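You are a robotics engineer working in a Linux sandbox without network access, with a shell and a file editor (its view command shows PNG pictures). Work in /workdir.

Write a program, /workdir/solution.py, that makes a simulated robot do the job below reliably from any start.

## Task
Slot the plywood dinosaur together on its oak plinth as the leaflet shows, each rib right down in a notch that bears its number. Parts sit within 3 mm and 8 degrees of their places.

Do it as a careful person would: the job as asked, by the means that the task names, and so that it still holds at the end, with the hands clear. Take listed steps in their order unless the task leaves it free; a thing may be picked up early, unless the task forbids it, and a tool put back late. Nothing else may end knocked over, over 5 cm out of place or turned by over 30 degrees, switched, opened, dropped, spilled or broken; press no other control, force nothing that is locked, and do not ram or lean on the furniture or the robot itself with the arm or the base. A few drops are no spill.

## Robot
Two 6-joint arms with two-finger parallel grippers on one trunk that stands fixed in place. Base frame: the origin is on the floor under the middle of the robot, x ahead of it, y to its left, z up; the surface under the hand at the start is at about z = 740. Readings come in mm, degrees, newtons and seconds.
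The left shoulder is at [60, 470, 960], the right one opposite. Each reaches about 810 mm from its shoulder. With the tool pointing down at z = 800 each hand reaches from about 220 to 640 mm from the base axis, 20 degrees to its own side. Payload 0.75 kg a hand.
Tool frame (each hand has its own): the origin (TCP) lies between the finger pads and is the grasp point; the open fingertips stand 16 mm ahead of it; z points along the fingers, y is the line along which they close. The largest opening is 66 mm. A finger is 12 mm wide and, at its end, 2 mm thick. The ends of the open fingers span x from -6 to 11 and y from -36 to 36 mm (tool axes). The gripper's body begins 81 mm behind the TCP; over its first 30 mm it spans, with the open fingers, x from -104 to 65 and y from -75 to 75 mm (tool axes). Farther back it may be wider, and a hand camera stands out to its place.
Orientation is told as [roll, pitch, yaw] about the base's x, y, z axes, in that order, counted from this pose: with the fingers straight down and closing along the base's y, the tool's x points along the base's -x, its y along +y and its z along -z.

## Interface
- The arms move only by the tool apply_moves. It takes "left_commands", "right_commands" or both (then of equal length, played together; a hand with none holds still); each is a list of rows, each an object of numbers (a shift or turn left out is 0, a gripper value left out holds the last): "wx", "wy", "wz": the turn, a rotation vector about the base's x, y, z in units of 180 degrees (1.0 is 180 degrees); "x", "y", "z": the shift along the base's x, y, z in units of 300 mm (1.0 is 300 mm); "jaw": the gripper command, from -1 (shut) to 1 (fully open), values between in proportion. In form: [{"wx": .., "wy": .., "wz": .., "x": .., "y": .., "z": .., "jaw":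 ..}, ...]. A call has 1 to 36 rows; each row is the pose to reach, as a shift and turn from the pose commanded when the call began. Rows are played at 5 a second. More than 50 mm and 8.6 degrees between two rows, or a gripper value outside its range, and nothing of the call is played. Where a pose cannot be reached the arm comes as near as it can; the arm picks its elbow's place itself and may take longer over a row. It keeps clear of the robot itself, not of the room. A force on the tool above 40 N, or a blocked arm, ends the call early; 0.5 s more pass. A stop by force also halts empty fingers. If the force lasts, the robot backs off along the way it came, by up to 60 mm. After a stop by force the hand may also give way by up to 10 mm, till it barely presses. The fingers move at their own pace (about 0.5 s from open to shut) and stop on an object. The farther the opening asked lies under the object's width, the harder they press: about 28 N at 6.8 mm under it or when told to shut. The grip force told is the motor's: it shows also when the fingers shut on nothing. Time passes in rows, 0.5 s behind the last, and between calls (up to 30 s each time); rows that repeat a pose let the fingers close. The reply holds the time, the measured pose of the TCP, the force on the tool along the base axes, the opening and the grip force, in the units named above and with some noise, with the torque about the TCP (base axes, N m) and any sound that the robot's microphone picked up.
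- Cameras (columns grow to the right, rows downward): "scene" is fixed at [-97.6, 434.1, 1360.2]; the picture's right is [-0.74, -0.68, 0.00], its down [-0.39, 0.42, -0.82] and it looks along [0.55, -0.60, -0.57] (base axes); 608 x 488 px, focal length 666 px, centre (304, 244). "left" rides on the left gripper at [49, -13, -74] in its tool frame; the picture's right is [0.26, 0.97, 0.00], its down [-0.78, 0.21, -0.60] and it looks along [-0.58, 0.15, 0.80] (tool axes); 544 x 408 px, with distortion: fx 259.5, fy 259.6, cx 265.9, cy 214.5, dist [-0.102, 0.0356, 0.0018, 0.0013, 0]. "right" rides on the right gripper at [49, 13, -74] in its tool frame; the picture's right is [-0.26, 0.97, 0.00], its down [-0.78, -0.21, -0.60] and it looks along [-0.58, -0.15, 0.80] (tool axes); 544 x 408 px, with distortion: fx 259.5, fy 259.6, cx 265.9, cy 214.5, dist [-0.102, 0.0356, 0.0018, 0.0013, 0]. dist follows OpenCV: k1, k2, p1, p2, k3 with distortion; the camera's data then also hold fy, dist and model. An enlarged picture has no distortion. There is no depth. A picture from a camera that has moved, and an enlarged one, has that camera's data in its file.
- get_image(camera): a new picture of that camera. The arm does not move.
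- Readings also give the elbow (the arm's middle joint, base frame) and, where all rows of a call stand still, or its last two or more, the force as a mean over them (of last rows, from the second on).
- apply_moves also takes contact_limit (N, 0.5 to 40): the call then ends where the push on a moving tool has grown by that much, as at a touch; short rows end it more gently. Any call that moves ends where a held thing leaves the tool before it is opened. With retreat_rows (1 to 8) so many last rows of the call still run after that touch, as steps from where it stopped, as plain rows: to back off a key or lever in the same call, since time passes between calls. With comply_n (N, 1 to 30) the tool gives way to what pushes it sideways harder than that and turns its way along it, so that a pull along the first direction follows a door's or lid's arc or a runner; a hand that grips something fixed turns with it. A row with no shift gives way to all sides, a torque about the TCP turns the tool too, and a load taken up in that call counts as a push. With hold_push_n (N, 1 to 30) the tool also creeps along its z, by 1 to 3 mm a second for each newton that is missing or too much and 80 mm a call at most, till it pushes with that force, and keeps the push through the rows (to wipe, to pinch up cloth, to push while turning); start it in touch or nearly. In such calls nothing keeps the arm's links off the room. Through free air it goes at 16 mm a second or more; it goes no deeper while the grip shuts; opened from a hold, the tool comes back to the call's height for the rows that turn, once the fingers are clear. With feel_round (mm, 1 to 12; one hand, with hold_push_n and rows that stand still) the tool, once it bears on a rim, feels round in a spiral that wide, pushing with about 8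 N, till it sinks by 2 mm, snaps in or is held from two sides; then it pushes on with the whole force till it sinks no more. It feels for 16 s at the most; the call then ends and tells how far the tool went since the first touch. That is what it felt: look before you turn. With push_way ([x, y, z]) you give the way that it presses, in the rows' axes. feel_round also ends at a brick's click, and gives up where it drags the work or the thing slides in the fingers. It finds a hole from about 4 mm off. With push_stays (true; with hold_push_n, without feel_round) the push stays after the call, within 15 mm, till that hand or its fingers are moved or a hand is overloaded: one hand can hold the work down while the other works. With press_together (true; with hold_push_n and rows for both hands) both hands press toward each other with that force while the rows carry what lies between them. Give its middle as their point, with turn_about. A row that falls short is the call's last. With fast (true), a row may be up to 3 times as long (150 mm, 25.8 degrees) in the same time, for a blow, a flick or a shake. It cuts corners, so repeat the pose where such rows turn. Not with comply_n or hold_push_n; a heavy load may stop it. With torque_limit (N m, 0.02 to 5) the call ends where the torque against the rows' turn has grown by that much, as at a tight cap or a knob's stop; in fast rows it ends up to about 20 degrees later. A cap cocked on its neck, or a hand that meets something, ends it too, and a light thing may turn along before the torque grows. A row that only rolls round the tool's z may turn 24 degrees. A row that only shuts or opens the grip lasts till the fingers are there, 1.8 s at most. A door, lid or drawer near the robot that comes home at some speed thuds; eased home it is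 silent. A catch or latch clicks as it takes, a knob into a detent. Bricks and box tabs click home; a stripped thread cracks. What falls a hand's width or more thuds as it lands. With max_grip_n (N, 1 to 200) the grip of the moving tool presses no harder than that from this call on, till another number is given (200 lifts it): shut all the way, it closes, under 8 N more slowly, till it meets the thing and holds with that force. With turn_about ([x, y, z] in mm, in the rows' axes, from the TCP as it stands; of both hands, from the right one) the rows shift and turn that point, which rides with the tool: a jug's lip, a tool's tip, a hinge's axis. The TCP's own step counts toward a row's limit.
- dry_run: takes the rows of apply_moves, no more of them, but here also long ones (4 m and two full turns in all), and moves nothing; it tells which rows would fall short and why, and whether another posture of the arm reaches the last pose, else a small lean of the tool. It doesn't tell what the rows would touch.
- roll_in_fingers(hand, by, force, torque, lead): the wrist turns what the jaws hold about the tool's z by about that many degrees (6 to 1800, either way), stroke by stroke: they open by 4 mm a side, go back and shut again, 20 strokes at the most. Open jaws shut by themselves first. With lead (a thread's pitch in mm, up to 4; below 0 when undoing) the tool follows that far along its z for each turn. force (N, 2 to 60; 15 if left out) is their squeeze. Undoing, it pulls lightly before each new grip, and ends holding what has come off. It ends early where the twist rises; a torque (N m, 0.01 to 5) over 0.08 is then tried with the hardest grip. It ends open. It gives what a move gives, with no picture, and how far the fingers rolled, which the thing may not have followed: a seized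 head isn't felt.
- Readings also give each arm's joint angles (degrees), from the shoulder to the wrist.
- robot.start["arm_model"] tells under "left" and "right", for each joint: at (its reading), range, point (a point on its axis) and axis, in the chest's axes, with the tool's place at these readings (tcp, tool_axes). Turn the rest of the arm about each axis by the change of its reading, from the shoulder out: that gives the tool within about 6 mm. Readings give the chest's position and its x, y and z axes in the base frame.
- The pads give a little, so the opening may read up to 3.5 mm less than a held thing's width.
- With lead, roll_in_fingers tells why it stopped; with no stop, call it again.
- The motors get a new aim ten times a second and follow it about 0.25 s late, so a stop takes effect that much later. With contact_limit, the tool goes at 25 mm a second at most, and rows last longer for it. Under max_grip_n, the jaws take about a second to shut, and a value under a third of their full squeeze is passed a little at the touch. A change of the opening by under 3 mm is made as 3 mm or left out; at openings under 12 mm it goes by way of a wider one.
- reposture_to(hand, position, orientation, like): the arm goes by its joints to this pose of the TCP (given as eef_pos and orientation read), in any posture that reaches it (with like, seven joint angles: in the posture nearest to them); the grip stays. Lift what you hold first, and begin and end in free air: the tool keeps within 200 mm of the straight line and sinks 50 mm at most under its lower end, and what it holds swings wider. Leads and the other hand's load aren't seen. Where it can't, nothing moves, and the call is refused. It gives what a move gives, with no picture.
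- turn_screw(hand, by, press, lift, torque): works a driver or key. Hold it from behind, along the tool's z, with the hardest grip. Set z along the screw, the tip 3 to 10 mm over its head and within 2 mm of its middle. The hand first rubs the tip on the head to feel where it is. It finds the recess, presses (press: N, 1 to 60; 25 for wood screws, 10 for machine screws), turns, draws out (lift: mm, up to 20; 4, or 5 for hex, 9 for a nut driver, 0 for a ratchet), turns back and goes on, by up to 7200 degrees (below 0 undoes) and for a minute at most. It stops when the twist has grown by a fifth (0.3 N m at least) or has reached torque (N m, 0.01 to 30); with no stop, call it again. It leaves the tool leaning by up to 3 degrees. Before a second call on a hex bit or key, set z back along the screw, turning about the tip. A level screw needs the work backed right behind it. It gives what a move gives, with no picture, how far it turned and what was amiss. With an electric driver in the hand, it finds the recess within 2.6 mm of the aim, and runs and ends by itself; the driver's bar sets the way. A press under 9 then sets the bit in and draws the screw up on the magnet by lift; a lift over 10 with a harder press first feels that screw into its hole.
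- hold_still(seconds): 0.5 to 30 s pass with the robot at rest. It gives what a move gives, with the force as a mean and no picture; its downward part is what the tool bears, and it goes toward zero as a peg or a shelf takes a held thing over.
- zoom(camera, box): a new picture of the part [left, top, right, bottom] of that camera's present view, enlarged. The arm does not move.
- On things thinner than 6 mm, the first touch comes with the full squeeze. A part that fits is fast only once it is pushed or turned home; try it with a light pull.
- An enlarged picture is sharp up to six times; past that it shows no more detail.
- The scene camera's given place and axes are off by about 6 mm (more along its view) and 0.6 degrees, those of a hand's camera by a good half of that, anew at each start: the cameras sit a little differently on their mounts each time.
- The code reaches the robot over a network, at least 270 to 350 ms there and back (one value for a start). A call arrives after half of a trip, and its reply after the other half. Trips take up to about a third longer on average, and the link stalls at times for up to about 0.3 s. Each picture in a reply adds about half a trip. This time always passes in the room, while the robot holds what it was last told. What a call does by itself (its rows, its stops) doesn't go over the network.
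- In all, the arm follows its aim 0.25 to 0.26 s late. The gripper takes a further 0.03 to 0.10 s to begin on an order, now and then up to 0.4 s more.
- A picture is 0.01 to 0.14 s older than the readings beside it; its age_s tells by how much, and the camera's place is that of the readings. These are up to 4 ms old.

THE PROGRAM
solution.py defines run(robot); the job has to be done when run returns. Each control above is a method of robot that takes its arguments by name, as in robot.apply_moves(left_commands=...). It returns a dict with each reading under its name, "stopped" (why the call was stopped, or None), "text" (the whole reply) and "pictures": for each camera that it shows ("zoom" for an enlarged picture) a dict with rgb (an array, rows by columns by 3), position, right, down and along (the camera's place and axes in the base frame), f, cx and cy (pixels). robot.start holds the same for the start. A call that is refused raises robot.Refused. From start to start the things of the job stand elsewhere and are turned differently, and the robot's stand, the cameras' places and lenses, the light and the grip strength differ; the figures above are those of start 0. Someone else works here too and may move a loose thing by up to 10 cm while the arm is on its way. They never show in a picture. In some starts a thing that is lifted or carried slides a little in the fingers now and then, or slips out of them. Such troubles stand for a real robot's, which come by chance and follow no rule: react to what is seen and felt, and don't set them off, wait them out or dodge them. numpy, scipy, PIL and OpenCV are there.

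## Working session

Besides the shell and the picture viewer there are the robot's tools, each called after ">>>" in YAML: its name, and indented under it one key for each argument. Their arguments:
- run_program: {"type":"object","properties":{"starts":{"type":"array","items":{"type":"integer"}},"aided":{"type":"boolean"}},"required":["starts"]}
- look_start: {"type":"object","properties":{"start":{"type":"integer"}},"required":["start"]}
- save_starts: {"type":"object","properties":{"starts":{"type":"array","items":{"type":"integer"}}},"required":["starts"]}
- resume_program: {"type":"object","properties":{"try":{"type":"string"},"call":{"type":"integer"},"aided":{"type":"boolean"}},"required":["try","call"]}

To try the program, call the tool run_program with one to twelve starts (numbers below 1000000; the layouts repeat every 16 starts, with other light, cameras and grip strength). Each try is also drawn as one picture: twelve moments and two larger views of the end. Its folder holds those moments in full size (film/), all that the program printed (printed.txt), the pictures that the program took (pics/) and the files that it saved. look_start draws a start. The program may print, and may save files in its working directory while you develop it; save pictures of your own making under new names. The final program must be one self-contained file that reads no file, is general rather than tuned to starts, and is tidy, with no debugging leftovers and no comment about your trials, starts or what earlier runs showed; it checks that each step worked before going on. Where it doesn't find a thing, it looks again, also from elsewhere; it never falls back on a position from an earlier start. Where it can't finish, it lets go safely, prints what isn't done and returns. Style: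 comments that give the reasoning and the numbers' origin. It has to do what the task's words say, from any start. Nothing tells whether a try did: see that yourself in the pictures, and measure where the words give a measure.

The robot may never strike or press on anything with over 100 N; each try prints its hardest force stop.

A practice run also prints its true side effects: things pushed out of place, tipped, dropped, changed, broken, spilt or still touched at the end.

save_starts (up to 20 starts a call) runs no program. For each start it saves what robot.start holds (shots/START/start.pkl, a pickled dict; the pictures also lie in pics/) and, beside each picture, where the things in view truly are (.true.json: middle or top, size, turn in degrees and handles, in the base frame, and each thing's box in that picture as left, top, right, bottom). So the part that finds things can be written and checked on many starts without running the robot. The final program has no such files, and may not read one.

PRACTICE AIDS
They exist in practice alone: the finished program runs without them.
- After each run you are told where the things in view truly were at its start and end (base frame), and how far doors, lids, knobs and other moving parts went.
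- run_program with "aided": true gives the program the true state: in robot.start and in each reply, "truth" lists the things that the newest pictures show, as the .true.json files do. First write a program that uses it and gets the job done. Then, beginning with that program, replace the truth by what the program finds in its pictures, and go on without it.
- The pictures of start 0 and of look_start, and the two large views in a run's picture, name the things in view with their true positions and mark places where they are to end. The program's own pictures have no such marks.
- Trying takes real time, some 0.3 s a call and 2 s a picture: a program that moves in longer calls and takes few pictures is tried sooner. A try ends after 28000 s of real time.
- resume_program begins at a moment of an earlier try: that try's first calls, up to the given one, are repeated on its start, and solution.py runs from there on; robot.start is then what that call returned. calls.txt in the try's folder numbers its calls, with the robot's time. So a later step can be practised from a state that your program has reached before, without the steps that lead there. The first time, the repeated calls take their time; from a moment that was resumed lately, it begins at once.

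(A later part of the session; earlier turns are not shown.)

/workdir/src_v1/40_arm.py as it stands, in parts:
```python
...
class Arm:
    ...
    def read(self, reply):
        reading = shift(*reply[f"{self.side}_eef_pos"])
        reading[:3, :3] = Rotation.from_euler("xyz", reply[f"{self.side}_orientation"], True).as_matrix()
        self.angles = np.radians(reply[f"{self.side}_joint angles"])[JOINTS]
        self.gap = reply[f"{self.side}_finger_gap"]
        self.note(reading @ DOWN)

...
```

```bash
cd /workdir && cat src/60_job.py; cat dev/spy.py dev/full.py dev/t8.py dev/off.py mont.py
```

```text
# ---------------------------------------------------------------- grips and seats

FLIP = turn(z=180)   # all parts but the backbone look the same when turned round
AJAR = 13.0          # the opening round a part: 3.5 mm a side, and slim enough between ribs 22 mm apart
STANDOFF = 45.0      # the fingers come in, and draw back, by this much along their own length


def size_of(part):
    return int(part.name[-1])


def grips_at(x, z, leans):
    """Poses of the tool in a part's frame, from both sides, with the fingers' ends at x, z."""
    return [side @ shift(x, 0, z) @ pointing(0, lean) @ inverse(PAD) for lean in leans for side in (np.eye(4), FLIP)]


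def seating_grips(part):
    """Grips from above that keep the fingers off the joint, best first. More lean gives more reach."""
    if part.name == "backbone":
        return grips_at(0, 50, (0, 20, 40))
    if part.name == "leg frame":
        return grips_at(0, 77, (0, 15, 30, 45))
    if part.name == "spike":
        return grips_at(-14, 33, (35, 50, 20))
    return grips_at(0, part.solid.box[1, 1] - 18, (20, 35, 5, 50))


def passing_grips(part):
    """Grips from the side that leave the top free for the other hand."""
    if part.name == "backbone":
        return grips_at(-55, 45, (60,))
    if part.name == "leg frame":
        return grips_at(-22, 77, (75, 60))
    if part.name == "spike":
        return grips_at(-14, 33, (60, 70))
    return grips_at(-5.8 - 2.75 * size_of(part), 16 + 5 * size_of(part), (60, 70))


class Seat(Body):
    """Where a part belongs. The mouths are the points of the part that enter first; they
    can touch nothing while the part is higher than clear."""

    def __init__(self, name, local, parent, mouths, clear, within):
        super().__init__(None, local, parent, name)
        self.mouths, self.clear, self.within, self.part = np.array(mouths, float), clear, within, None


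def seats_on(plinth, backbone):
    """The leaflet's steps 2 to 6. The ribs go in from the ends toward the middle, so that
    the fingers never have a taller rib beside them."""
    seats = [Seat("leg frame", shift(x, 0, -SUNK) @ turn(z=90), plinth, [(-29, 0, 0), (29, 0, 0)], SUNK + 3, .5)
             for x in (-LEG_PITCH, LEG_PITCH)]
    # The floors of the legs' notches are 88 mm over their feet, the roofs of the backbone's at 34 mm.
    seats.append(Seat("backbone", shift(z=88 - 34 - SUNK), plinth, [(-LEG_PITCH, 0, 24), (LEG_PITCH, 0, 24)], 26, .8))
    for notch in (*range(7), *range(13, 6, -1), 14, 15):
        size = min(notch + 1, 14 - notch)
        name, roof = (f"rib {size}", 18 + 6 * size) if notch < 14 else ("spike", 22)
        seats.append(Seat(name, shift(NOTCHES[notch], 0, FLOORS[notch] - roof) @ turn(z=90), backbone,
                          [(0, 0, roof - 10)], 26 if notch < 14 else 35, .8))
    return seats


# ---------------------------------------------------------------- the job

class Job(Bench):
    """Picks the parts, passes them from hand to hand where needed, and slots them in."""

    def prepare(self):
        self.survey()
        self.plinth = Body(PLINTH, shift(z=self.table + 22), name="plinth")
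        self.seats = seats_on(self.plinth, self.backbone)
        self.find_plinth(self.right)

    def find_plinth(self, arm):
        """Finds the plinth with all that stands on it. Its x axis runs toward the tail."""
        plinth = self.plinth
        bodies = [plinth] + [body for body in self.on(plinth) if body is not plinth]
        plinth.local = shift(z=self.table + 22)
        looks = [(self.stand.pose[:3, 3] + (x, y, 0), 1060, 0, 0) for x in (-130, -220) for y in (0, -120, 120)]
        tail = round(heading(self.stand.pose))
        self.find(arm, bodies, (OAK,), range(tail - 90, tail + 90, 5), looks, leeway(12, 4))
        plinth.local = shift(*plinth.pose[:2, 3], self.table + 22) @ turn(z=heading(plinth.pose))

    def room_for(self, arm, poses, part, gap=AJAR):
        """How far the gripper would stay from the table and from all things but the part."""
        others = [body for body in self.things if body is not part]
        grippers = [gripper_at(arm.eased(pose), gap) for pose in poses]
        return min(min(clearance(lumps, others), corners_of(lumps)[:, 2].min() - self.table) for lumps in grippers)

    def way_round(self, arm, part, grip, seat):
        """Which way round the arm can seat a part held in this grip, or None. It has to reach the seat
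        with the camera on the robot's side, and the fingers have to fit in beside what is there."""
        for flip in [np.eye(4)] if part is self.backbone else [np.eye(4), FLIP]:
            pose = seat.pose @ flip @ grip
            if ((part is self.backbone or pose[0, 0] < 0) and arm.reaches(pose)
                    and arm.reaches(shift(z=seat.clear + 12) @ pose)
                    and self.room_for(arm, [pose, shift(z=15) @ pose], part) > 0):
                return flip
        return None

    def seater(self, part, seat):
        """The arm that is to seat the part, and the grips in which it can. It is the right arm,
        on whose side the plinth lies, unless the left gets by with a much better grip."""
        grips = seating_grips(part)
        fitting = {arm: [rank for rank, grip in enumerate(grips) if self.way_round(arm, part, grip, seat) is not None]
                   for arm in (self.right, self.left)}
        arm = min(fitting, key=lambda arm: min(fitting[arm], default=100) // 4)
        if not fitting[arm]:
            raise Trouble(f"neither arm can seat the {part.name}")
        return arm, [grips[rank] for rank in fitting[arm]]

    def grips_for(self, arm, part, seat):
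        """The grips in which this arm should take the part: for seating it, or else for passing it on."""
        seater, grips = self.seater(part, seat)
        return (grips if arm is seater else []) + passing_grips(part)

    def can_seat(self, arm, seat):
        part = arm.held
        grip, (seater, grips) = inverse(part.local), self.seater(part, seat)
        return (arm is seater and any(np.all(np.less(apart(grip @ PAD, good @ PAD), (7, 12))) for good in grips)
                and self.way_round(arm, part, grip, seat) is not None)

    def take(self, arm, part, grip, slack):
        """From the standoff: looks at the part, goes in along the fingers and grips it."""
        view = self.view(arm, corners_of([part]))
        fit([view], self.things, [part], {part: slack}, search=True)
        if support([view], self.things, [part])[0] < SEEN:
            raise Trouble(f"the {part.name} is not where it was")
        goal = part.pose @ grip
        arm.settle(goal @ shift(z=-27), goal[:3, 2] * 15, (0, 0, TIP), 1.5)
        arm.step(place(goal, (0, 0, TIP)) - place(arm.pose, (0, 0, TIP)))
        miss = untwist(inverse(arm.eased(goal)) @ arm.pose)
        print(" take miss", miss[:3].round(1), np.degrees(miss[3:]).round(1))  #DEV
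        if np.linalg.norm(miss[:3]) > 6:
            raise Trouble(f"the fingers do not get round the {part.name}")
        arm.grip(0)
        if not PLY - 2 < arm.gap < PLY + 2:
            raise Trouble(f"the fingers closed to {arm.gap} mm on the {part.name}")

    def hold(self, arm, part):
        """Books the part as held. The pads set it square and in the middle between them."""
        part.hang_on(arm.hand)
        pad = inverse(part.local) @ PAD
        axis = np.cross(pad[:3, 1], (0, np.sign(pad[1, 1]), 0))
        square = shift(pad[0, 3], 0, pad[2, 3]) @ twist([0, 0, 0, *axis]) @ shift(*-pad[:3, 3]) @ pad
        part.local, arm.held = PAD @ inverse(square), part

    def pick(self, arm, part, seat):
        for grip in self.grips_for(arm, part, seat):
            pose = part.pose @ grip
            lifts = [shift(z=height) @ pose for height in (0, 12, 25, 40)]
            if (arm.reaches(pose, ease=5) and arm.reaches(pose @ shift(z=-STANDOFF), ease=8)
                    and self.room_for(arm, lifts, part) > .5):
                break
        else:
            raise Trouble(f"there is no room to grip the {part.name}")
        self.travel(arm, pose @ shift(z=-STANDOFF), AJAR)
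        self.take(arm, part, grip, leeway((2.5, 1.2, .8), (1.5, .5, .5)))
        self.hold(arm, part)
        arm.move(shift(z=20) @ arm.pose, pace=7, touching=True)

    def meeting(self, giver, grips):
        """The giver's pose and the taker's grip for a handover beside the left rack, with 5 mm between
        the grippers. The least turn of the giver's hand comes first."""
        part, taker = giver.held, giver.partner
        middle = shift(*-part.solid.corners.mean(0))
        x, y = self.racks[self.left].pose[:2, 3] + (-70, -120)
        stances = [turn(z=yaw) @ turn(y=pitch) @ middle for yaw in range(0, 360, 30) for pitch in (0, -25, 25)]
        stances.sort(key=lambda stance: apart(stance @ inverse(part.local), giver.pose)[1])
        for grip in grips:
            giving = gripper_at(inverse(part.local), 20)
            if min(clearance(gripper_at(grip @ shift(z=-back), 20), giving) for back in (0, 20, STANDOFF)) < 5:
                continue
            for height, stance in itertools.product((950, 1000), stances):
                mine, other = (shift(x, y, height) @ stance @ hand for hand in (inverse(part.local), grip))
                if (all(arm.reaches(pose @ shift(z=-back)) for arm, pose in ((giver, mine), (taker, other))
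                        for back in (0, STANDOFF))
                        and min(self.room_for(giver, [mine], part), self.room_for(taker, [other], part)) > 25):
                    return mine, grip
        raise Trouble(f"there is no way to pass the {part.name} on")

    def hand_over(self, giver, seat):
        part, taker = giver.held, giver.partner
        pose, grip = self.meeting(giver, self.grips_for(taker, part, seat))
        self.travel(giver, pose)
        standoff = part.pose @ grip @ shift(z=-STANDOFF)
        self.travel(taker, standoff @ shift(z=-50), 20, room=10)
        taker.move(standoff, pace=25)
        self.take(taker, part, grip, leeway((2, 1.5, 2), (1, 3, 1), inverse(part.local) @ PAD @ part.local))
        giver.held = None
        self.hold(taker, part)
        giver.grip(20)
        giver.move(giver.pose @ shift(z=-30), giver.pose @ shift(z=-100), pace=20, touching=True)

    def face(self, arm, part):
        """Takes the arm's camera to face a part that the other hand holds, as near and as squarely as it can."""
        middle = corners_of([part]).mean(0)
        normal = part.pose[:3, 1] * np.sign(part.pose[:3, 1] @ (middle - arm.pivots[0]))
        yaw = np.degrees(np.arctan2(normal[1], normal[0]))
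        stations = itertools.product((60, 75, 90, 110, 130), (0, 20, -20, 40, -40, 60, -60))
        for height, aslant in sorted(stations, key=lambda station: station[0] + abs(station[1])):
            pose = arm.looking_at(middle, middle[2] + height, yaw + aslant, 60)
            lumps = gripper_at(pose, 66)
            if (arm.reaches(pose) and self.room_for(arm, [pose], None, 66) > 30
                    and clearance(lumps, arm.partner.bodies) > 45):
                return self.travel(arm, pose, 66, room=10)
        raise Trouble(f"the {arm.side} camera cannot face the {part.name}")

    def inspect(self, arm, own):
        """Measures how the part lies in the fingers: edge-on in the hand's own view, face-on in the other's."""
        part, other = arm.held, arm.partner
        self.face(other, part)
        view = self.view(other, np.vstack([corners_of([part]), place(arm.pose, [(0, 0, -5)])]))
        pad = inverse(part.local) @ PAD
        fit([view], self.things, [part], {part: leeway((3, .5, 3), (.3, 3, .3), pad)}, search=True)
        fit([view, own], self.things, [part, *arm.bodies[:2]],
            {part: leeway((2, .3, 2), (.7, 2, .7), pad), other.hand: leeway(1, .15)})
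        if support([view], self.things, [part])[0] < SEEN:
            raise Trouble(f"the {part.name} does not lie in the fingers as it should")

    def check_model(self, view, seat):
        """Fits the plinth, and the slack of the joints on it, to a view."""
        free = {self.plinth: leeway((2, 2, 1), (.2, .2, .6))}
        for other in self.seats[:3]:
            if other.part:
                free[other.part] = leeway((.6, .3, .2), (.6, .2, .3))
        bodies = self.on(self.plinth)
        fit([view], self.things, bodies, free)
        return support([view], self.things, bodies)[0] > SEEN

    def lower(self, arm, seat, target):
        """Lines the part up over a target and lowers it in short steps. Returns how high it stuck."""
        part, grip = arm.held, inverse(arm.held.local)

        def height():
            return (place(part.pose, seat.mouths) - place(target, seat.mouths))[:, 2].mean()

        arm.move(shift(z=seat.clear + 14) @ target @ grip, pace=10)
        arm.settle(shift(z=seat.clear) @ target @ grip, (0, 0, -12), place(part.local, seat.mouths.mean(0)), seat.within)
        # The arm is soft, about 1.5 N a mm: it falls behind where the part meets something.
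        # The last 2.5 mm get less of a push, since the backbone's ends would tip under it.
        aimed = height()
        while .7 < height() < aimed + (5 if height() > 2.5 else 2):
            down = np.clip(height(), 1.5, 4)
            aimed -= down
            arm.step((0, 0, -down))
            print(" ", (place(inverse(target) @ part.pose, seat.mouths) - seat.mouths).mean(0).round(1), end="")  #DEV
        print(" debt %.1f" % (height() - aimed), np.degrees(untwist(inverse(target) @ part.pose)[3:]).round(1))  #DEV
        return height()

    def insert(self, arm, seat):
        part = arm.held
        flip = self.way_round(arm, part, inverse(part.local), seat)
        pose = seat.pose @ flip @ inverse(part.local)
        spot = place(seat.pose, seat.mouths.mean(0))
        height = corners_of(self.on(self.plinth))[:, 2].max() + part.solid.box[1, 1] + 25
        self.travel(arm, arm.looking_at(spot, max(height, 930), heading(pose @ inverse(DOWN)), 0))
        own = self.view(arm)
        if not self.check_model(own, seat):
            raise Trouble("the plinth has moved")
        self.inspect(arm, own)
        self.travel(arm, shift(z=seat.clear + 25) @ seat.pose @ flip @ inverse(part.local))
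        around = place(seat.pose, [(x, y, seat.mouths[0, 2]) for x, y in oblong(50, 50)])
        own = self.view(arm, np.vstack([corners_of([part]), around]))
        fit([own], self.things, [part], {part: leeway((.5, .3, .5), .4, inverse(part.local) @ PAD)})
        if not self.check_model(own, seat):
            raise Trouble("the plinth has moved")
        for aside in (0, .7, -.7, 0, 1.4, -1.4):
            stuck = self.lower(arm, seat, seat.pose @ flip @ shift(y=aside))
            if stuck < 3:
                break
            arm.move(shift(z=seat.clear + 8 - stuck) @ arm.pose, pace=6, touching=True)
        else:
            raise Trouble(f"the {part.name} sticks {stuck:.0f} mm over its seat")
        arm.held, seat.part = None, part
        part.parent, part.local = seat.parent, seat.local @ flip
        arm.grip(AJAR)
        arm.move(arm.pose @ shift(z=-STANDOFF), pace=12, touching=True)
        view = self.view(arm, np.vstack([corners_of([part]), around]))
        self.check_model(view, seat)
        fit([view], self.things, [part], {part: leeway(1, 1.5, shift(*seat.mouths.mean(0)))})

    def fill(self, seat):
        if seat.name == "backbone":
            arm, part = self.right, self.backbone
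        else:
            choice = [(arm, part) for arm, rack in self.racks.items() for part in self.parts
                      if part.name == seat.name and part.parent is rack]
            arm, part = min(choice, key=lambda pair: apart(pair[1].pose, seat.pose)[0])
        self.pick(arm, part, seat)
        while not self.can_seat(arm, seat):
            self.hand_over(arm, seat)
            arm = arm.partner
        self.insert(arm, seat)



# ================= DEV ONLY =================
import pickle as _pk, time as _tm, os as _os, sys as _sys, traceback as _tb
np.set_printoptions(precision=2,suppress=True,linewidth=200)
class Spy:
    def __init__(s,robot,n=0):
        s.r=robot; s.start=robot.start; s.Refused=robot.Refused; s.n=n; s.t=robot.start.get('t',0); s.last=robot.start
    def __getattr__(s,k):
        if k.startswith('__'): raise AttributeError(k)
        f=getattr(s.r,k)
        def g(**kw):
            r=f(**kw); s.n+=1; s.t=r.get('t',s.t)
            if 't' in r and 'left_force' in r: s.last=r
            if r.get('stopped'): print('   !! stopped:',r['stopped'])
            if 'sound' in r['text'] or 'heard' in r['text']: print('   !! ',[l for l in r['text'].split('\n') if 'sound' in l or 'heard' in l])
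            return r
        return g
    def __getstate__(s): return dict(n=s.n)
    def __setstate__(s,d): s.__dict__.update(d)
SPY=None; DRAW=True; _k=[0]
def overlay(view,scene,bodies,k=2):
    im=cv2.resize(np.uint8(view.rgb),None,fx=k,fy=k,interpolation=cv2.INTER_CUBIC)
    for e in visible_edges([view],scene,bodies,.06):
        ok=e.matches(1)[1][:,0]>.15
        for u,c,o in zip((e.pixels+.5)*k-.5,e.clear,ok):
            cv2.circle(im,(int(u[0]*16),int(u[1]*16)),9*k,((0,255,0) if o else (255,0,0)) if c else (0,160,255),-1,cv2.LINE_AA,4)
    return im
def snap(name,view,scene,bodies,k=1):
    cv2.imwrite('o%03d_%s.jpg'%(SPY.n if SPY else 0,name.replace(' ','')),overlay(view,scene,bodies,k)[...,::-1],[cv2.IMWRITE_JPEG_QUALITY,92])
_fit=fit
def fit(views,scene,bodies,free,search=False):
    t=_tm.time(); b0={b:b.local for b in free}; g=_fit(views,scene,bodies,free,search); _k[0]+=1
    s='  fit%d@%d%s'%(_k[0],SPY.n if SPY else 0,' S' if search else '')
    for b in free:
        d=untwist(inverse(b0[b])@b.local); s+=' | %s d=%s %s'%(b.name,d[:3].round(1),np.degrees(d[3:]).round(1))
    s+=' sup '+' '.join('%.2f/%d'%support([v],scene,bodies) for v in views)
    print(s,'%.1fs'%(_tm.time()-t))
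    if DRAW:
        for i,v in enumerate(views): snap('f%d_%d_%s'%(_k[0],i,list(free)[0].name),v,scene,bodies)
    return g
def _named():
    d={k:v for k,v in globals().items() if isinstance(v,(Board,Lump)) or (isinstance(v,type) and v.__module__==Board.__module__)}
    d.update({'S'+k:v for k,v in SHAPES.items()}); d.update({'F%d'%i:v for i,v in enumerate(FINGER)}); d.update({'G%d'%i:v for i,v in enumerate(GRIPPER)}); d['SPY']=SPY
    return d
def save(obj,name):
    ids={id(v):k for k,v in _named().items() if v is not None}
    class P(_pk.Pickler):
        def persistent_id(s,o): return ids.get(id(o))
        def reducer_override(s,o):
            if isinstance(o,View):
                st=dict(vars(o)); st['rgb']=np.uint8(st['rgb']); return (object.__new__,(View,),st)
            if type(o).__module__==Board.__module__ and not isinstance(o,(type,BaseException)): return (object.__new__,(type(o),),vars(o))
            return NotImplemented
    with open(name,'wb') as f: P(f).dump((SPY.n if SPY else 0,obj))
def load(name):
    d=_named()
    class U(_pk.Unpickler):
        def persistent_load(s,k): return d.get(k)
    n,obj=U(open(name,'rb')).load()
    if SPY: SPY.n=n
    import gc
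    for o in gc.get_objects():
        if isinstance(o,View): o.rgb=np.float32(o.rgb)
    return obj
def show_pose(M): return '%s %s'%(M[:3,3].round(1),np.degrees(untwist(M)[3:]).round(1))
def run(robot):
    global SPY,DRAW
    SPY=robot=Spy(robot); t=_tm.time(); DRAW=False
    out=_sys.stdout; _sys.stdout=open('log.txt','w',buffering=1); k=-1
    b=Job(robot)
    try:
        b.prepare()
        print('survey',robot.n,'calls',robot.t,'s; real',_tm.time()-t,[np.degrees(a.play) for a in (b.left,b.right)],[p.name for p in b.parts],show_pose(b.plinth.pose))
        b.shots=[]; b.sightings=[]; save(b,'s0.pkl'); print('saved 0 at',robot.n)
        for k,seat in enumerate(b.seats):
            print('=== seat',k,seat.name); b.fill(seat); save(b,'s%d.pkl'%(k+1)); print('saved',k+1,'at',robot.n,'t',robot.t,'real',_tm.time()-t)
        msg='done'
    except Exception as e:
        _tb.print_exc(file=_sys.stdout); msg='TROUBLE seat %d: %r'%(k,e); save(b,'fail.pkl')
    print(msg,'at',robot.n); _sys.stdout=out; print(msg,'at',robot.n,'real %.0f'%(_tm.time()-t))
FROM='/workdir/runs/029_start0/s5.pkl'; K0,K1=5,19
def run(robot):
    global SPY,DRAW
    SPY=robot=Spy(robot); t=_tm.time()
    b=load(FROM); L,R=b.left,b.right
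    for a in (L,R): a.read(robot.start)
    if K0==0:
        for a in (L,R): a.play*=(.7,.9,.45,.6,.3,.5)
        b.seats=seats_on(b.plinth,b.backbone)
    try:
        for k in range(K0,K1):
            seat=b.seats[k]
            print('=== seat',k,seat.name); b.fill(seat); save(b,'s%d.pkl'%(k+1)); print('saved',k+1,'at',robot.n,'t',robot.t,'real',_tm.time()-t)
    except Trouble as e:
        print('TROUBLE',e,'at',robot.n); save(b,'fail.pkl')
# offline loader
import glob
exec(''.join(open(f).read() for f in sorted(glob.glob('/workdir/src/*.py'))))
exec(open('/workdir/dev/spy.py').read())
def rect(view,pose,x0,x1,z0,z1,k=8,y=0):
    X,Z=np.meshgrid(np.arange(x0,x1,1/k)+.5/k,np.arange(z1,z0,-1/k)-.5/k)
    P=place(inverse(view.camera.pose)@pose,np.dstack([X,np.full_like(X,y),Z]))
    return np.uint8(np.clip(cv2.remap(view.rgb,np.float32(view.pixels(P)),None,cv2.INTER_CUBIC),0,255))
def grid(im,x0,x1,z0,z1,k,step=10):
    im=im.copy(); o=im.copy()
    for x in range(int(np.ceil(x0/step))*step,int(x1),step):
        cv2.line(o,(int((x-x0)*k),0),(int((x-x0)*k),im.shape[0]),(0,255,255),1); cv2.putText(im,str(x),(int((x-x0)*k)+1,12),0,.4,(255,255,0),1)
    for z in range(int(np.ceil(z0/step))*step,int(z1),step):
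        cv2.line(o,(0,int((z1-z)*k)),(im.shape[1],int((z1-z)*k)),(0,255,255),1); cv2.putText(im,str(z),(1,int((z1-z)*k)-2),0,.4,(255,255,0),1)
    return cv2.addWeighted(im,.75,o,.25,0)
def poly(im,pts,x0,z1,k,c=(255,0,0)):
    p=np.int32(np.c_[(np.array(pts)[:,0]-x0)*k-.5,(z1-np.array(pts)[:,1])*k-.5]*16); cv2.polylines(im,[p],True,c,1,cv2.LINE_AA,4); return im
def plot(x,y,w=270,h=260,lines=True,title=''):
    x=np.array(x,float);y=np.array(y,float); im=np.full((h,w,3),255,np.uint8)
    P=np.int32(np.c_[(x-x.min())/(np.ptp(x)+1e-9)*(w-20)+10,h-20-(y-y.min())/(np.ptp(y)+1e-9)*(h-45)])
    if lines: cv2.polylines(im,[P],False,(200,120,0),1,cv2.LINE_AA)
    for p in P: cv2.circle(im,tuple(map(int,p)),2,(0,0,200),-1)
    cv2.putText(im,'%s y %.2f..%.2f'%(title,y.min(),y.max()),(2,12),0,.42,(0,0,0)); cv2.putText(im,'x %.2f..%.2f'%(x.min(),x.max()),(2,h-4),0,.42,(0,0,0)); cv2.rectangle(im,(0,0),(w-1,h-1),(0,0,0))
    return im
import sys
from PIL import Image, ImageDraw
def mont(files,out,cols=2,scale=1.0,label=True):
    ims=[Image.open(f).convert('RGB') for f in files]
    if scale!=1: ims=[i.resize((int(i.width*scale),int(i.height*scale)),Image.LANCZOS) for i in ims]
    w=max(i.width for i in ims);h=max(i.height for i in ims)
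    rows=(len(ims)+cols-1)//cols
    m=Image.new('RGB',(w*cols,h*rows))
    for k,(i,f) in enumerate(zip(ims,files)):
        if label: ImageDraw.Draw(i).text((3,3),f.split('/')[-1],fill=(255,255,0))
        m.paste(i,((k%cols)*w,(k//cols)*h))
    m.save(out)
if __name__=='__main__':
    mont(sys.argv[4:],sys.argv[1],int(sys.argv[2]),float(sys.argv[3]))
```

```bash
cd /workdir && ls runs/031_start1 | head -50; for s in 1 3; do echo == $s; tail -32 runs/031_start$s/log.txt | cut -c1-260; done
```

```text
calls.txt
fail.pkl
film
film.png
log.txt
pics
printed.txt
s0.pkl
s1.pkl
s10.pkl
s11.pkl
s12.pkl
s13.pkl
s14.pkl
s15.pkl
s16.pkl
s17.pkl
s2.pkl
s3.pkl
s4.pkl
s5.pkl
s6.pkl
s7.pkl
s8.pkl
s9.pkl
solution.py
== 1
 0.9 0.9  [-0.7  1.  22.1]  [-0.8  1.6 17.9]  [-0.7  1.5 14.3]  [-0.4  0.8 11. ]  [-0.   0.9  6.1]  [-0.2  0.4  2.3]  [0.1 0.3 0.2] debt 0.2 [ 0.1 -0.1  0.1]
  fit203@548 | plinth d=[-0.5 -0.2 -0.1] [ 0. -0. -0.] | leg frame d=[0. 0. 0.] [0. 0. 0.] | leg frame d=[0.1 0.  0. ] [ 0.1  0.  -0. ] | backbone d=[ 0. -0. -0.] [ 0. -0. -0.] sup 0.63/506 0.3s
  fit204@548 | rib 6 d=[ 0.1 -0.   0.1] [-0.1 -0.2  0.3] sup 0.40/89 0.1s
saved 16 at 548 t 1162.5 real 1342.9375154972076
=== seat 16 rib 7
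  fit205@550 S | rib 7 d=[ 0.1 -0.2 -0. ] [ 0.1 -0.  -0.1] sup 0.75/97 0.1s
 1.6 1.4 take miss [ 0.2 -0.1 -0.2] [-0.1 -0.2 -0.1]
  fit206@557 | plinth d=[0.5 0.6 0.5] [-0.  0. -0.] | leg frame d=[-0.  0. -0.] [-0.2 -0.   0. ] | leg frame d=[-0. -0.  0.] [ 0. -0.  0.] | backbone d=[-0.1  0.   0. ] [ 0.1 -0.  -0. ] sup 0.69/1043 0.6s
  fit207@559 S | rib 7 d=[ 0.9 -0.3 -0. ] [-0.1  0.1 -0.1] sup 0.99/143 0.1s
  fit208@559 | rib 7 d=[-0.5 -0.8  0.4] [-0.4 -0.1 -0.1] |  d=[-0.8 -0.5  0.1] [-0. -0.  0.] sup 0.98/221 0.82/80 0.1s
  fit209@562 | rib 7 d=[ 0.1  0.8 -0.1] [ 0.3 -0.   0. ] sup 0.54/82 0.1s
  fit210@562 | plinth d=[ 0.2 -0.4 -0.4] [ 0. -0. -0.] | leg frame d=[ 0.  0. -0.] [-0.  0.  0.] | leg frame d=[-0.1  0.  -0. ] [-0. -0.  0.] | backbone d=[ 0.  0. -0.] [-0. -0.  0.] sup 0.75/427 0.4s
 1.7 0.4  [-0.4  0.1 21.9]  [-0.7 -0.1 17.1]  [-0.1  0.3 13. ]  [-0.1 -0.2  9.3]  [0.3 0.1 5.1]  [ 0.3 -0.2  1.1]  [ 0.7 -0.1  0.6] debt 0.1 [-0.  -0.2 -0. ]
  fit211@575 | plinth d=[-0.2  0.1 -0.3] [0.  0.1 0. ] | leg frame d=[-0.  0. -0.] [-0. -0. -0.] | leg frame d=[ 0.  0. -0.] [ 0.1 -0.   0. ] | backbone d=[ 0. -0. -0.] [-0.1  0.   0. ] sup 0.61/550 0.4s
  fit212@575 | rib 7 d=[ 0.5 -0.3  0.3] [-0.1 -0.3  0. ] sup 0.38/90 0.1s
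saved 17 at 575 t 1218.1 real 1411.8563776016235
=== seat 17 spike
  fit213@577 S | spike d=[-0.8 -0.3 -0.2] [ 0.1  0.  -0. ] sup 0.51/59 0.1s
Traceback (most recent call last):
  File "solution.py", line 1380, in run
    print('=== seat',k,seat.name); b.fill(seat); save(b,'s%d.pkl'%(k+1)); print('saved',k+1,'at',robot.n,'t',robot.t,'real',_tm.time()-t)
                                   ~~~~~~^^^^^^
  File "solution.py", line 1298, in fill
    self.pick(arm, part, seat)
    ~~~~~~~~~^^^^^^^^^^^^^^^^^
  File "solution.py", line 1166, in pick
    self.take(arm, part, grip, leeway((2.5, 1.2, .8), (1.5, .5, .5)))
    ~~~~~~~~~^^^^^^^^^^^^^^^^^^^^^^^^^^^^^^^^^^^^^^^^^^^^^^^^^^^^^^^^
  File "solution.py", line 1136, in take
    raise Trouble(f"the {part.name} is not where it was")
<run_path>.Trouble: the spike is not where it was
TROUBLE seat 17: Trouble('the spike is not where it was') at 577
== 3
 1.5 1.9 1.1  [ 0.7 -0.  21.7]  [ 0.5  0.2 18.7]  [ 0.5 -0.2 14.5]  [ 0.5  0.5 10.9]  [ 0.5 -0.3  6.5]  [0.3 0.  2.7]  [0.3 0.5 0.4] debt 2.1 [ 0.3 -0.  -0.1]
  fit198@544 | plinth d=[-0.   0.2  0.4] [ 0.  -0.  -0.1] | leg frame d=[0. 0. 0.] [0. 0. 0.] | leg frame d=[-0.1  0.  -0. ] [ 0. -0.  0.] | backbone d=[-0.1  0.   0. ] [ 0. -0. -0.] sup 0.68/541 0.3s
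  fit199@544 | rib 6 d=[-0.1  0.   0.1] [-0.1 -0.2  0.2] sup 0.55/88 0.1s
saved 16 at 544 t 1174.4 real 1378.1810834407806
=== seat 16 rib 7
  fit200@546 S | rib 7 d=[-0.2  0.1 -0. ] [ 0.1 -0.1 -0.1] sup 0.92/97 0.1s
 1.2 take miss [0.3 0.8 0.2] [ 0.3 -0.3 -0. ]
  fit201@552 | plinth d=[-0.   0.1 -0.3] [-0.   0.   0.1] | leg frame d=[-0.  0.  0.] [-0. -0. -0.] | leg frame d=[-0. -0.  0.] [ 0.1 -0.   0. ] | backbone d=[ 0.1  0.  -0. ] [-0. -0.  0.] sup 0.76/1077 0.7s
  fit202@554 S | rib 7 d=[-0.2  0.1  0.2] [-0.   0.2 -0.1] sup 0.96/207 0.1s
  fit203@554 | rib 7 d=[ 0.9 -1.2 -0.2] [-0.6 -0.3  0.2] |  d=[-0.2  0.3  0.9] [-0. -0. -0.] sup 0.95/283 0.86/78 0.2s
  fit204@557 | rib 7 d=[0.  0.5 0. ] [ 0.2  0.  -0. ] sup 0.58/90 0.1s
  fit205@557 | plinth d=[ 0.3 -0.1  0. ] [-0.  0.  0.] | leg frame d=[-0.  0.  0.] [-0. -0.  0.] | leg frame d=[-0.  0. -0.] [-0. -0. -0.] | backbone d=[-0.2  0.  -0. ] [ 0.1  0.1 -0. ] sup 0.82/454 0.4s
 3.0 1.1 0.5  [-0.1 -0.4 21.7]  [ 0.1  0.6 17.6]  [ 0.2  0.8 13.5]  [ 0.1  0.  10. ]  [-0.   0.1  5.5]  [ 0.3 -0.1  1.8]  [0.6 0.7 0.4] debt 0.6 [ 0.2 -0.1 -0.2]
  fit206@571 | plinth d=[-0.3  0.  -0.1] [ 0.  -0.  -0.1] | leg frame d=[ 0. -0.  0.] [0. 0. 0.] | leg frame d=[ 0.1  0.  -0. ] [-0. -0. -0.] | backbone d=[ 0.1 -0.  -0. ] [-0.1 -0.1 -0. ] sup 0.69/570 0.4s
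  fit207@571 | rib 7 d=[-0.1  0.2  0. ] [ 0.1  0.1 -0.3] sup 0.56/90 0.1s
saved 17 at 571 t 1231.5 real 1446.4067583084106
=== seat 17 spike
  fit208@573 S | spike d=[-0.1 -0.  -0.2] [ 0.1  0.2 -0.1] sup 0.52/56 0.1s
Traceback (most recent call last):
  File "solution.py", line 1380, in run
    print('=== seat',k,seat.name); b.fill(seat); save(b,'s%d.pkl'%(k+1)); print('saved',k+1,'at',robot.n,'t',robot.t,'real',_tm.time()-t)
                                   ~~~~~~^^^^^^
  File "solution.py", line 1298, in fill
    self.pick(arm, part, seat)
    ~~~~~~~~~^^^^^^^^^^^^^^^^^
  File "solution.py", line 1166, in pick
    self.take(arm, part, grip, leeway((2.5, 1.2, .8), (1.5, .5, .5)))
    ~~~~~~~~~^^^^^^^^^^^^^^^^^^^^^^^^^^^^^^^^^^^^^^^^^^^^^^^^^^^^^^^^
  File "solution.py", line 1136, in take
    raise Trouble(f"the {part.name} is not where it was")
<run_path>.Trouble: the spike is not where it was
TROUBLE seat 17: Trouble('the spike is not where it was') at 573
```

```bash
cd /workdir && for s in 2 4; do echo == $s; tail -24 runs/031_start$s/log.txt | cut -c1-260; done; grep -n '!!' runs/031_start*/log.txt | cut -c1-200
```

```text
== 2
  fit53@46 | left rack d=[-0.4 -0.1 -0.1] [-0.1 -0.2 -0.3] sup 0.73/758 0.4s
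  fit54@46 | backbone's stand d=[ 0.1  0.4 -0.2] [ 0.  -0.1 -0.1] sup 0.85/697 0.4s
  fit55@46 | left rack d=[-0.4  0.1  0.6] [-0.   0.   0.1] sup 0.72/268 0.3s
  fit56@46 | backbone's stand d=[-0.1  0.  -0.1] [ 0.  -0.2 -0.1] sup 0.82/485 0.3s
  fit57@46 | left rack d=[-0.2 -0.7  0.6] [-0.1 -0.1 -0.1] sup 0.77/1271 0.7s
  fit58@46 | right rack d=[-0.3  0.2  1.3] [-0.1  0.3  0.2] sup 0.90/448 0.4s
  fit59@46 | backbone's stand d=[ 0.1  0.3 -0.5] [-0.2  0.2  0.2] sup 0.70/573 0.3s
  fit60@48 S | plinth d=[ 0.5 -2.4  0.2] [ 0.5 -0.   3.1] sup 0.92/296 0.1s
  fit61@48 S | plinth d=[-7.8  0.4  1. ] [0.1 0.1 3.1] sup 0.47/326 0.1s
  fit62@48 S | plinth d=[17.9  3.2  1.4] [-0.5 -0.3 -1.9] sup 0.54/262 0.1s
survey 48 calls 141.8 s; real 164.22170400619507 [array([0.12, 1.15, 0.3 , 0.15, 0.11, 0.17]), array([0.17, 1.3 , 0.21, 0.11, 0.12, 0.07])] ['spike', 'rib 1', 'rib 2', 'rib 5', 'rib 3', 'rib 4', 'rib 7', 'rib 6', 'leg frame', 'rib 2', 'spike', 'rib 1', 'rib 4'
saved 0 at 48
=== seat 0 leg frame
Traceback (most recent call last):
  File "solution.py", line 1380, in run
    print('=== seat',k,seat.name); b.fill(seat); save(b,'s%d.pkl'%(k+1)); print('saved',k+1,'at',robot.n,'t',robot.t,'real',_tm.time()-t)
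                                   ~~~~~~^^^^^^
  File "solution.py", line 1298, in fill
    self.pick(arm, part, seat)
    ~~~~~~~~~^^^^^^^^^^^^^^^^^
  File "solution.py", line 1164, in pick
    raise Trouble(f"there is no room to grip the {part.name}")
<run_path>.Trouble: there is no room to grip the leg frame
TROUBLE seat 0: Trouble('there is no room to grip the leg frame') at 48
== 4
=== seat 3 rib 1
  fit88@140 S | rib 1 d=[-0.8  0.6 -0.1] [0.1 0.  0.2] sup 0.72/43 0.1s
 1.7 1.1 take miss [0.3 1.3 0.6] [ 0.3 -0.   0.2]
   !! stopped: stopped in row 1 (left hand): the force on the tool passed its limit at 40 N (the readings are from after the stop); the commanded pose is now the measured one
Traceback (most recent call last):
  File "solution.py", line 1380, in run
    print('=== seat',k,seat.name); b.fill(seat); save(b,'s%d.pkl'%(k+1)); print('saved',k+1,'at',robot.n,'t',robot.t,'real',_tm.time()-t)
                                   ~~~~~~^^^^^^
  File "solution.py", line 1298, in fill
    self.pick(arm, part, seat)
    ~~~~~~~~~^^^^^^^^^^^^^^^^^
  File "solution.py", line 1166, in pick
    self.take(arm, part, grip, leeway((2.5, 1.2, .8), (1.5, .5, .5)))
    ~~~~~~~~~^^^^^^^^^^^^^^^^^^^^^^^^^^^^^^^^^^^^^^^^^^^^^^^^^^^^^^^^
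  File "solution.py", line 1144, in take
    arm.grip(0)
    ~~~~~~~~^^^
  File "solution.py", line 765, in grip
    self.send([self.aim] * 3, gap)
    ~~~~~~~~~^^^^^^^^^^^^^^^^^^^^^
  File "solution.py", line 701, in send
    raise Trouble(f"the {self.side} arm was stopped: {reply['stopped']}")
<run_path>.Trouble: the left arm was stopped: stopped in row 1 (left hand): the force on the tool passed its limit at 40 N (the readings are from after the stop); the commanded pose is now the measured one
TROUBLE seat 3: Trouble('the left arm was stopped: stopped in row 1 (left hand): the force on the tool passed its limit at 40 N (the readings are from after the stop); the commanded pose is now the measured one') at 144
runs/031_start4/log.txt:106:   !! stopped: stopped in row 1 (left hand): the force on the tool passed its limit at 40 N (the readings are from after the stop); the commanded pose is now the measured o
```

```bash
cd /workdir && tail -8 runs/031_start4/calls.txt | cut -c1-700; cat runs/031_start4/printed.txt | cut -c1-600; ls runs/031_start4/pics | tail -3; ls runs/031_start4/film
```

```text
137 325.6 s zoom
138 333.2 s apply_moves
139 340.0 s apply_moves
140 340.4 s zoom
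141 343.0 s apply_moves
142 345.5 s apply_moves
143 347.5 s apply_moves
144 348.6 s apply_moves
TROUBLE seat 3: Trouble('the left arm was stopped: stopped in row 1 (left hand): the force on the tool passed its limit at 40 N (the readings are from after the stop); the commanded pose is now the measured one') at 144 real 352
167_zoom.png
171_zoom.json
171_zoom.png
00_0s.png
01_19s.png
02_38s.png
03_58s.png
04_79s.png
05_102s.png
06_150s.png
07_177s.png
08_209s.png
09_250s.png
10_297s.png
11_349s.png
```

```bash
cd /workdir && cat > dev/an7.py <<'E'
exec(open('/workdir/dev/off.py').read())
import json
from PIL import Image
def view_of(b,arm,run,n):
    f=glob.glob(f'/workdir/runs/{run}/pics/*')
    return f
for r in ('031_start1','031_start4'):
    print(sorted(glob.glob(f'/workdir/runs/{r}/pics/*'))[-4:])
E
python3 dev/an7.py; grep -h "S | spike\|S | rib\|S | leg" runs/031_start*/log.txt | awk '{print $4,$5, $(NF-1)}' | sort | tr '\n' ';' | cut -c1-3000
```

```text
['/workdir/runs/031_start1/pics/629_zoom.json', '/workdir/runs/031_start1/pics/629_zoom.png', '/workdir/runs/031_start1/pics/631_zoom.json', '/workdir/runs/031_start1/pics/631_zoom.png']
['/workdir/runs/031_start4/pics/167_zoom.json', '/workdir/runs/031_start4/pics/167_zoom.png', '/workdir/runs/031_start4/pics/171_zoom.json', '/workdir/runs/031_start4/pics/171_zoom.png']
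leg frame 0.72/103;leg frame 0.75/111;leg frame 0.85/114;leg frame 0.86/116;leg frame 0.88/158;leg frame 0.88/164;leg frame 0.89/167;leg frame 0.91/103;leg frame 0.91/106;leg frame 0.91/99;leg frame 0.92/102;leg frame 0.93/104;leg frame 0.94/166;leg frame 0.95/168;leg frame 0.95/185;rib 1 0.55/58;rib 1 0.57/40;rib 1 0.62/55;rib 1 0.68/37;rib 1 0.72/43;rib 1 0.75/56;rib 1 0.81/53;rib 1 0.88/69;rib 1 0.92/59;rib 1 0.97/100;rib 1 0.98/103;rib 2 0.64/44;rib 2 0.66/68;rib 2 0.67/58;rib 2 0.71/45;rib 2 0.85/71;rib 2 0.85/78;rib 2 0.92/87;rib 2 0.98/100;rib 2 1.00/115;rib 2 1.00/71;rib 3 0.61/89;rib 3 0.72/85;rib 3 0.73/66;rib 3 0.77/90;rib 3 0.80/64;rib 3 0.80/84;rib 3 0.95/99;rib 3 0.97/132;rib 3 0.97/136;rib 3 0.97/80;rib 4 0.62/85;rib 4 0.78/82;rib 4 0.80/85;rib 4 0.90/98;rib 4 0.91/77;rib 4 0.95/103;rib 4 0.95/91;rib 4 0.96/141;rib 4 0.97/118;rib 4 0.99/162;rib 5 0.56/99;rib 5 0.62/96;rib 5 0.78/68;rib 5 0.79/56;rib 5 0.93/98;rib 5 0.95/121;rib 5 0.95/149;rib 5 0.95/98;rib 5 0.99/186;rib 5 1.00/126;rib 6 0.56/96;rib 6 0.63/98;rib 6 0.86/115;rib 6 0.90/94;rib 6 0.93/122;rib 6 0.94/94;rib 6 0.97/172;rib 6 0.98/124;rib 6 0.98/128;rib 6 0.99/191;rib 7 0.75/97;rib 7 0.88/90;rib 7 0.91/118;rib 7 0.92/177;rib 7 0.92/93;rib 7 0.92/97;rib 7 0.94/114;rib 7 0.96/207;rib 7 0.97/135;rib 7 0.99/143;spike d=[-0.1 0.52/56;spike d=[-0.8 0.51/59;
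```

```bash
cd /workdir && python3 mont.py /tmp/m.png 2 1.0 runs/031_start1/pics/631_zoom.png runs/031_start4/pics/171_zoom.png runs/031_start4/film/11_349s.png; python3 -c "
from PIL import Image
print(Image.open('/workdir/runs/031_start4/film.png').size, Image.open('/workdir/runs/031_start1/pics/631_zoom.png').size)"
```

```text
(1280, 1000) (544, 410)
```

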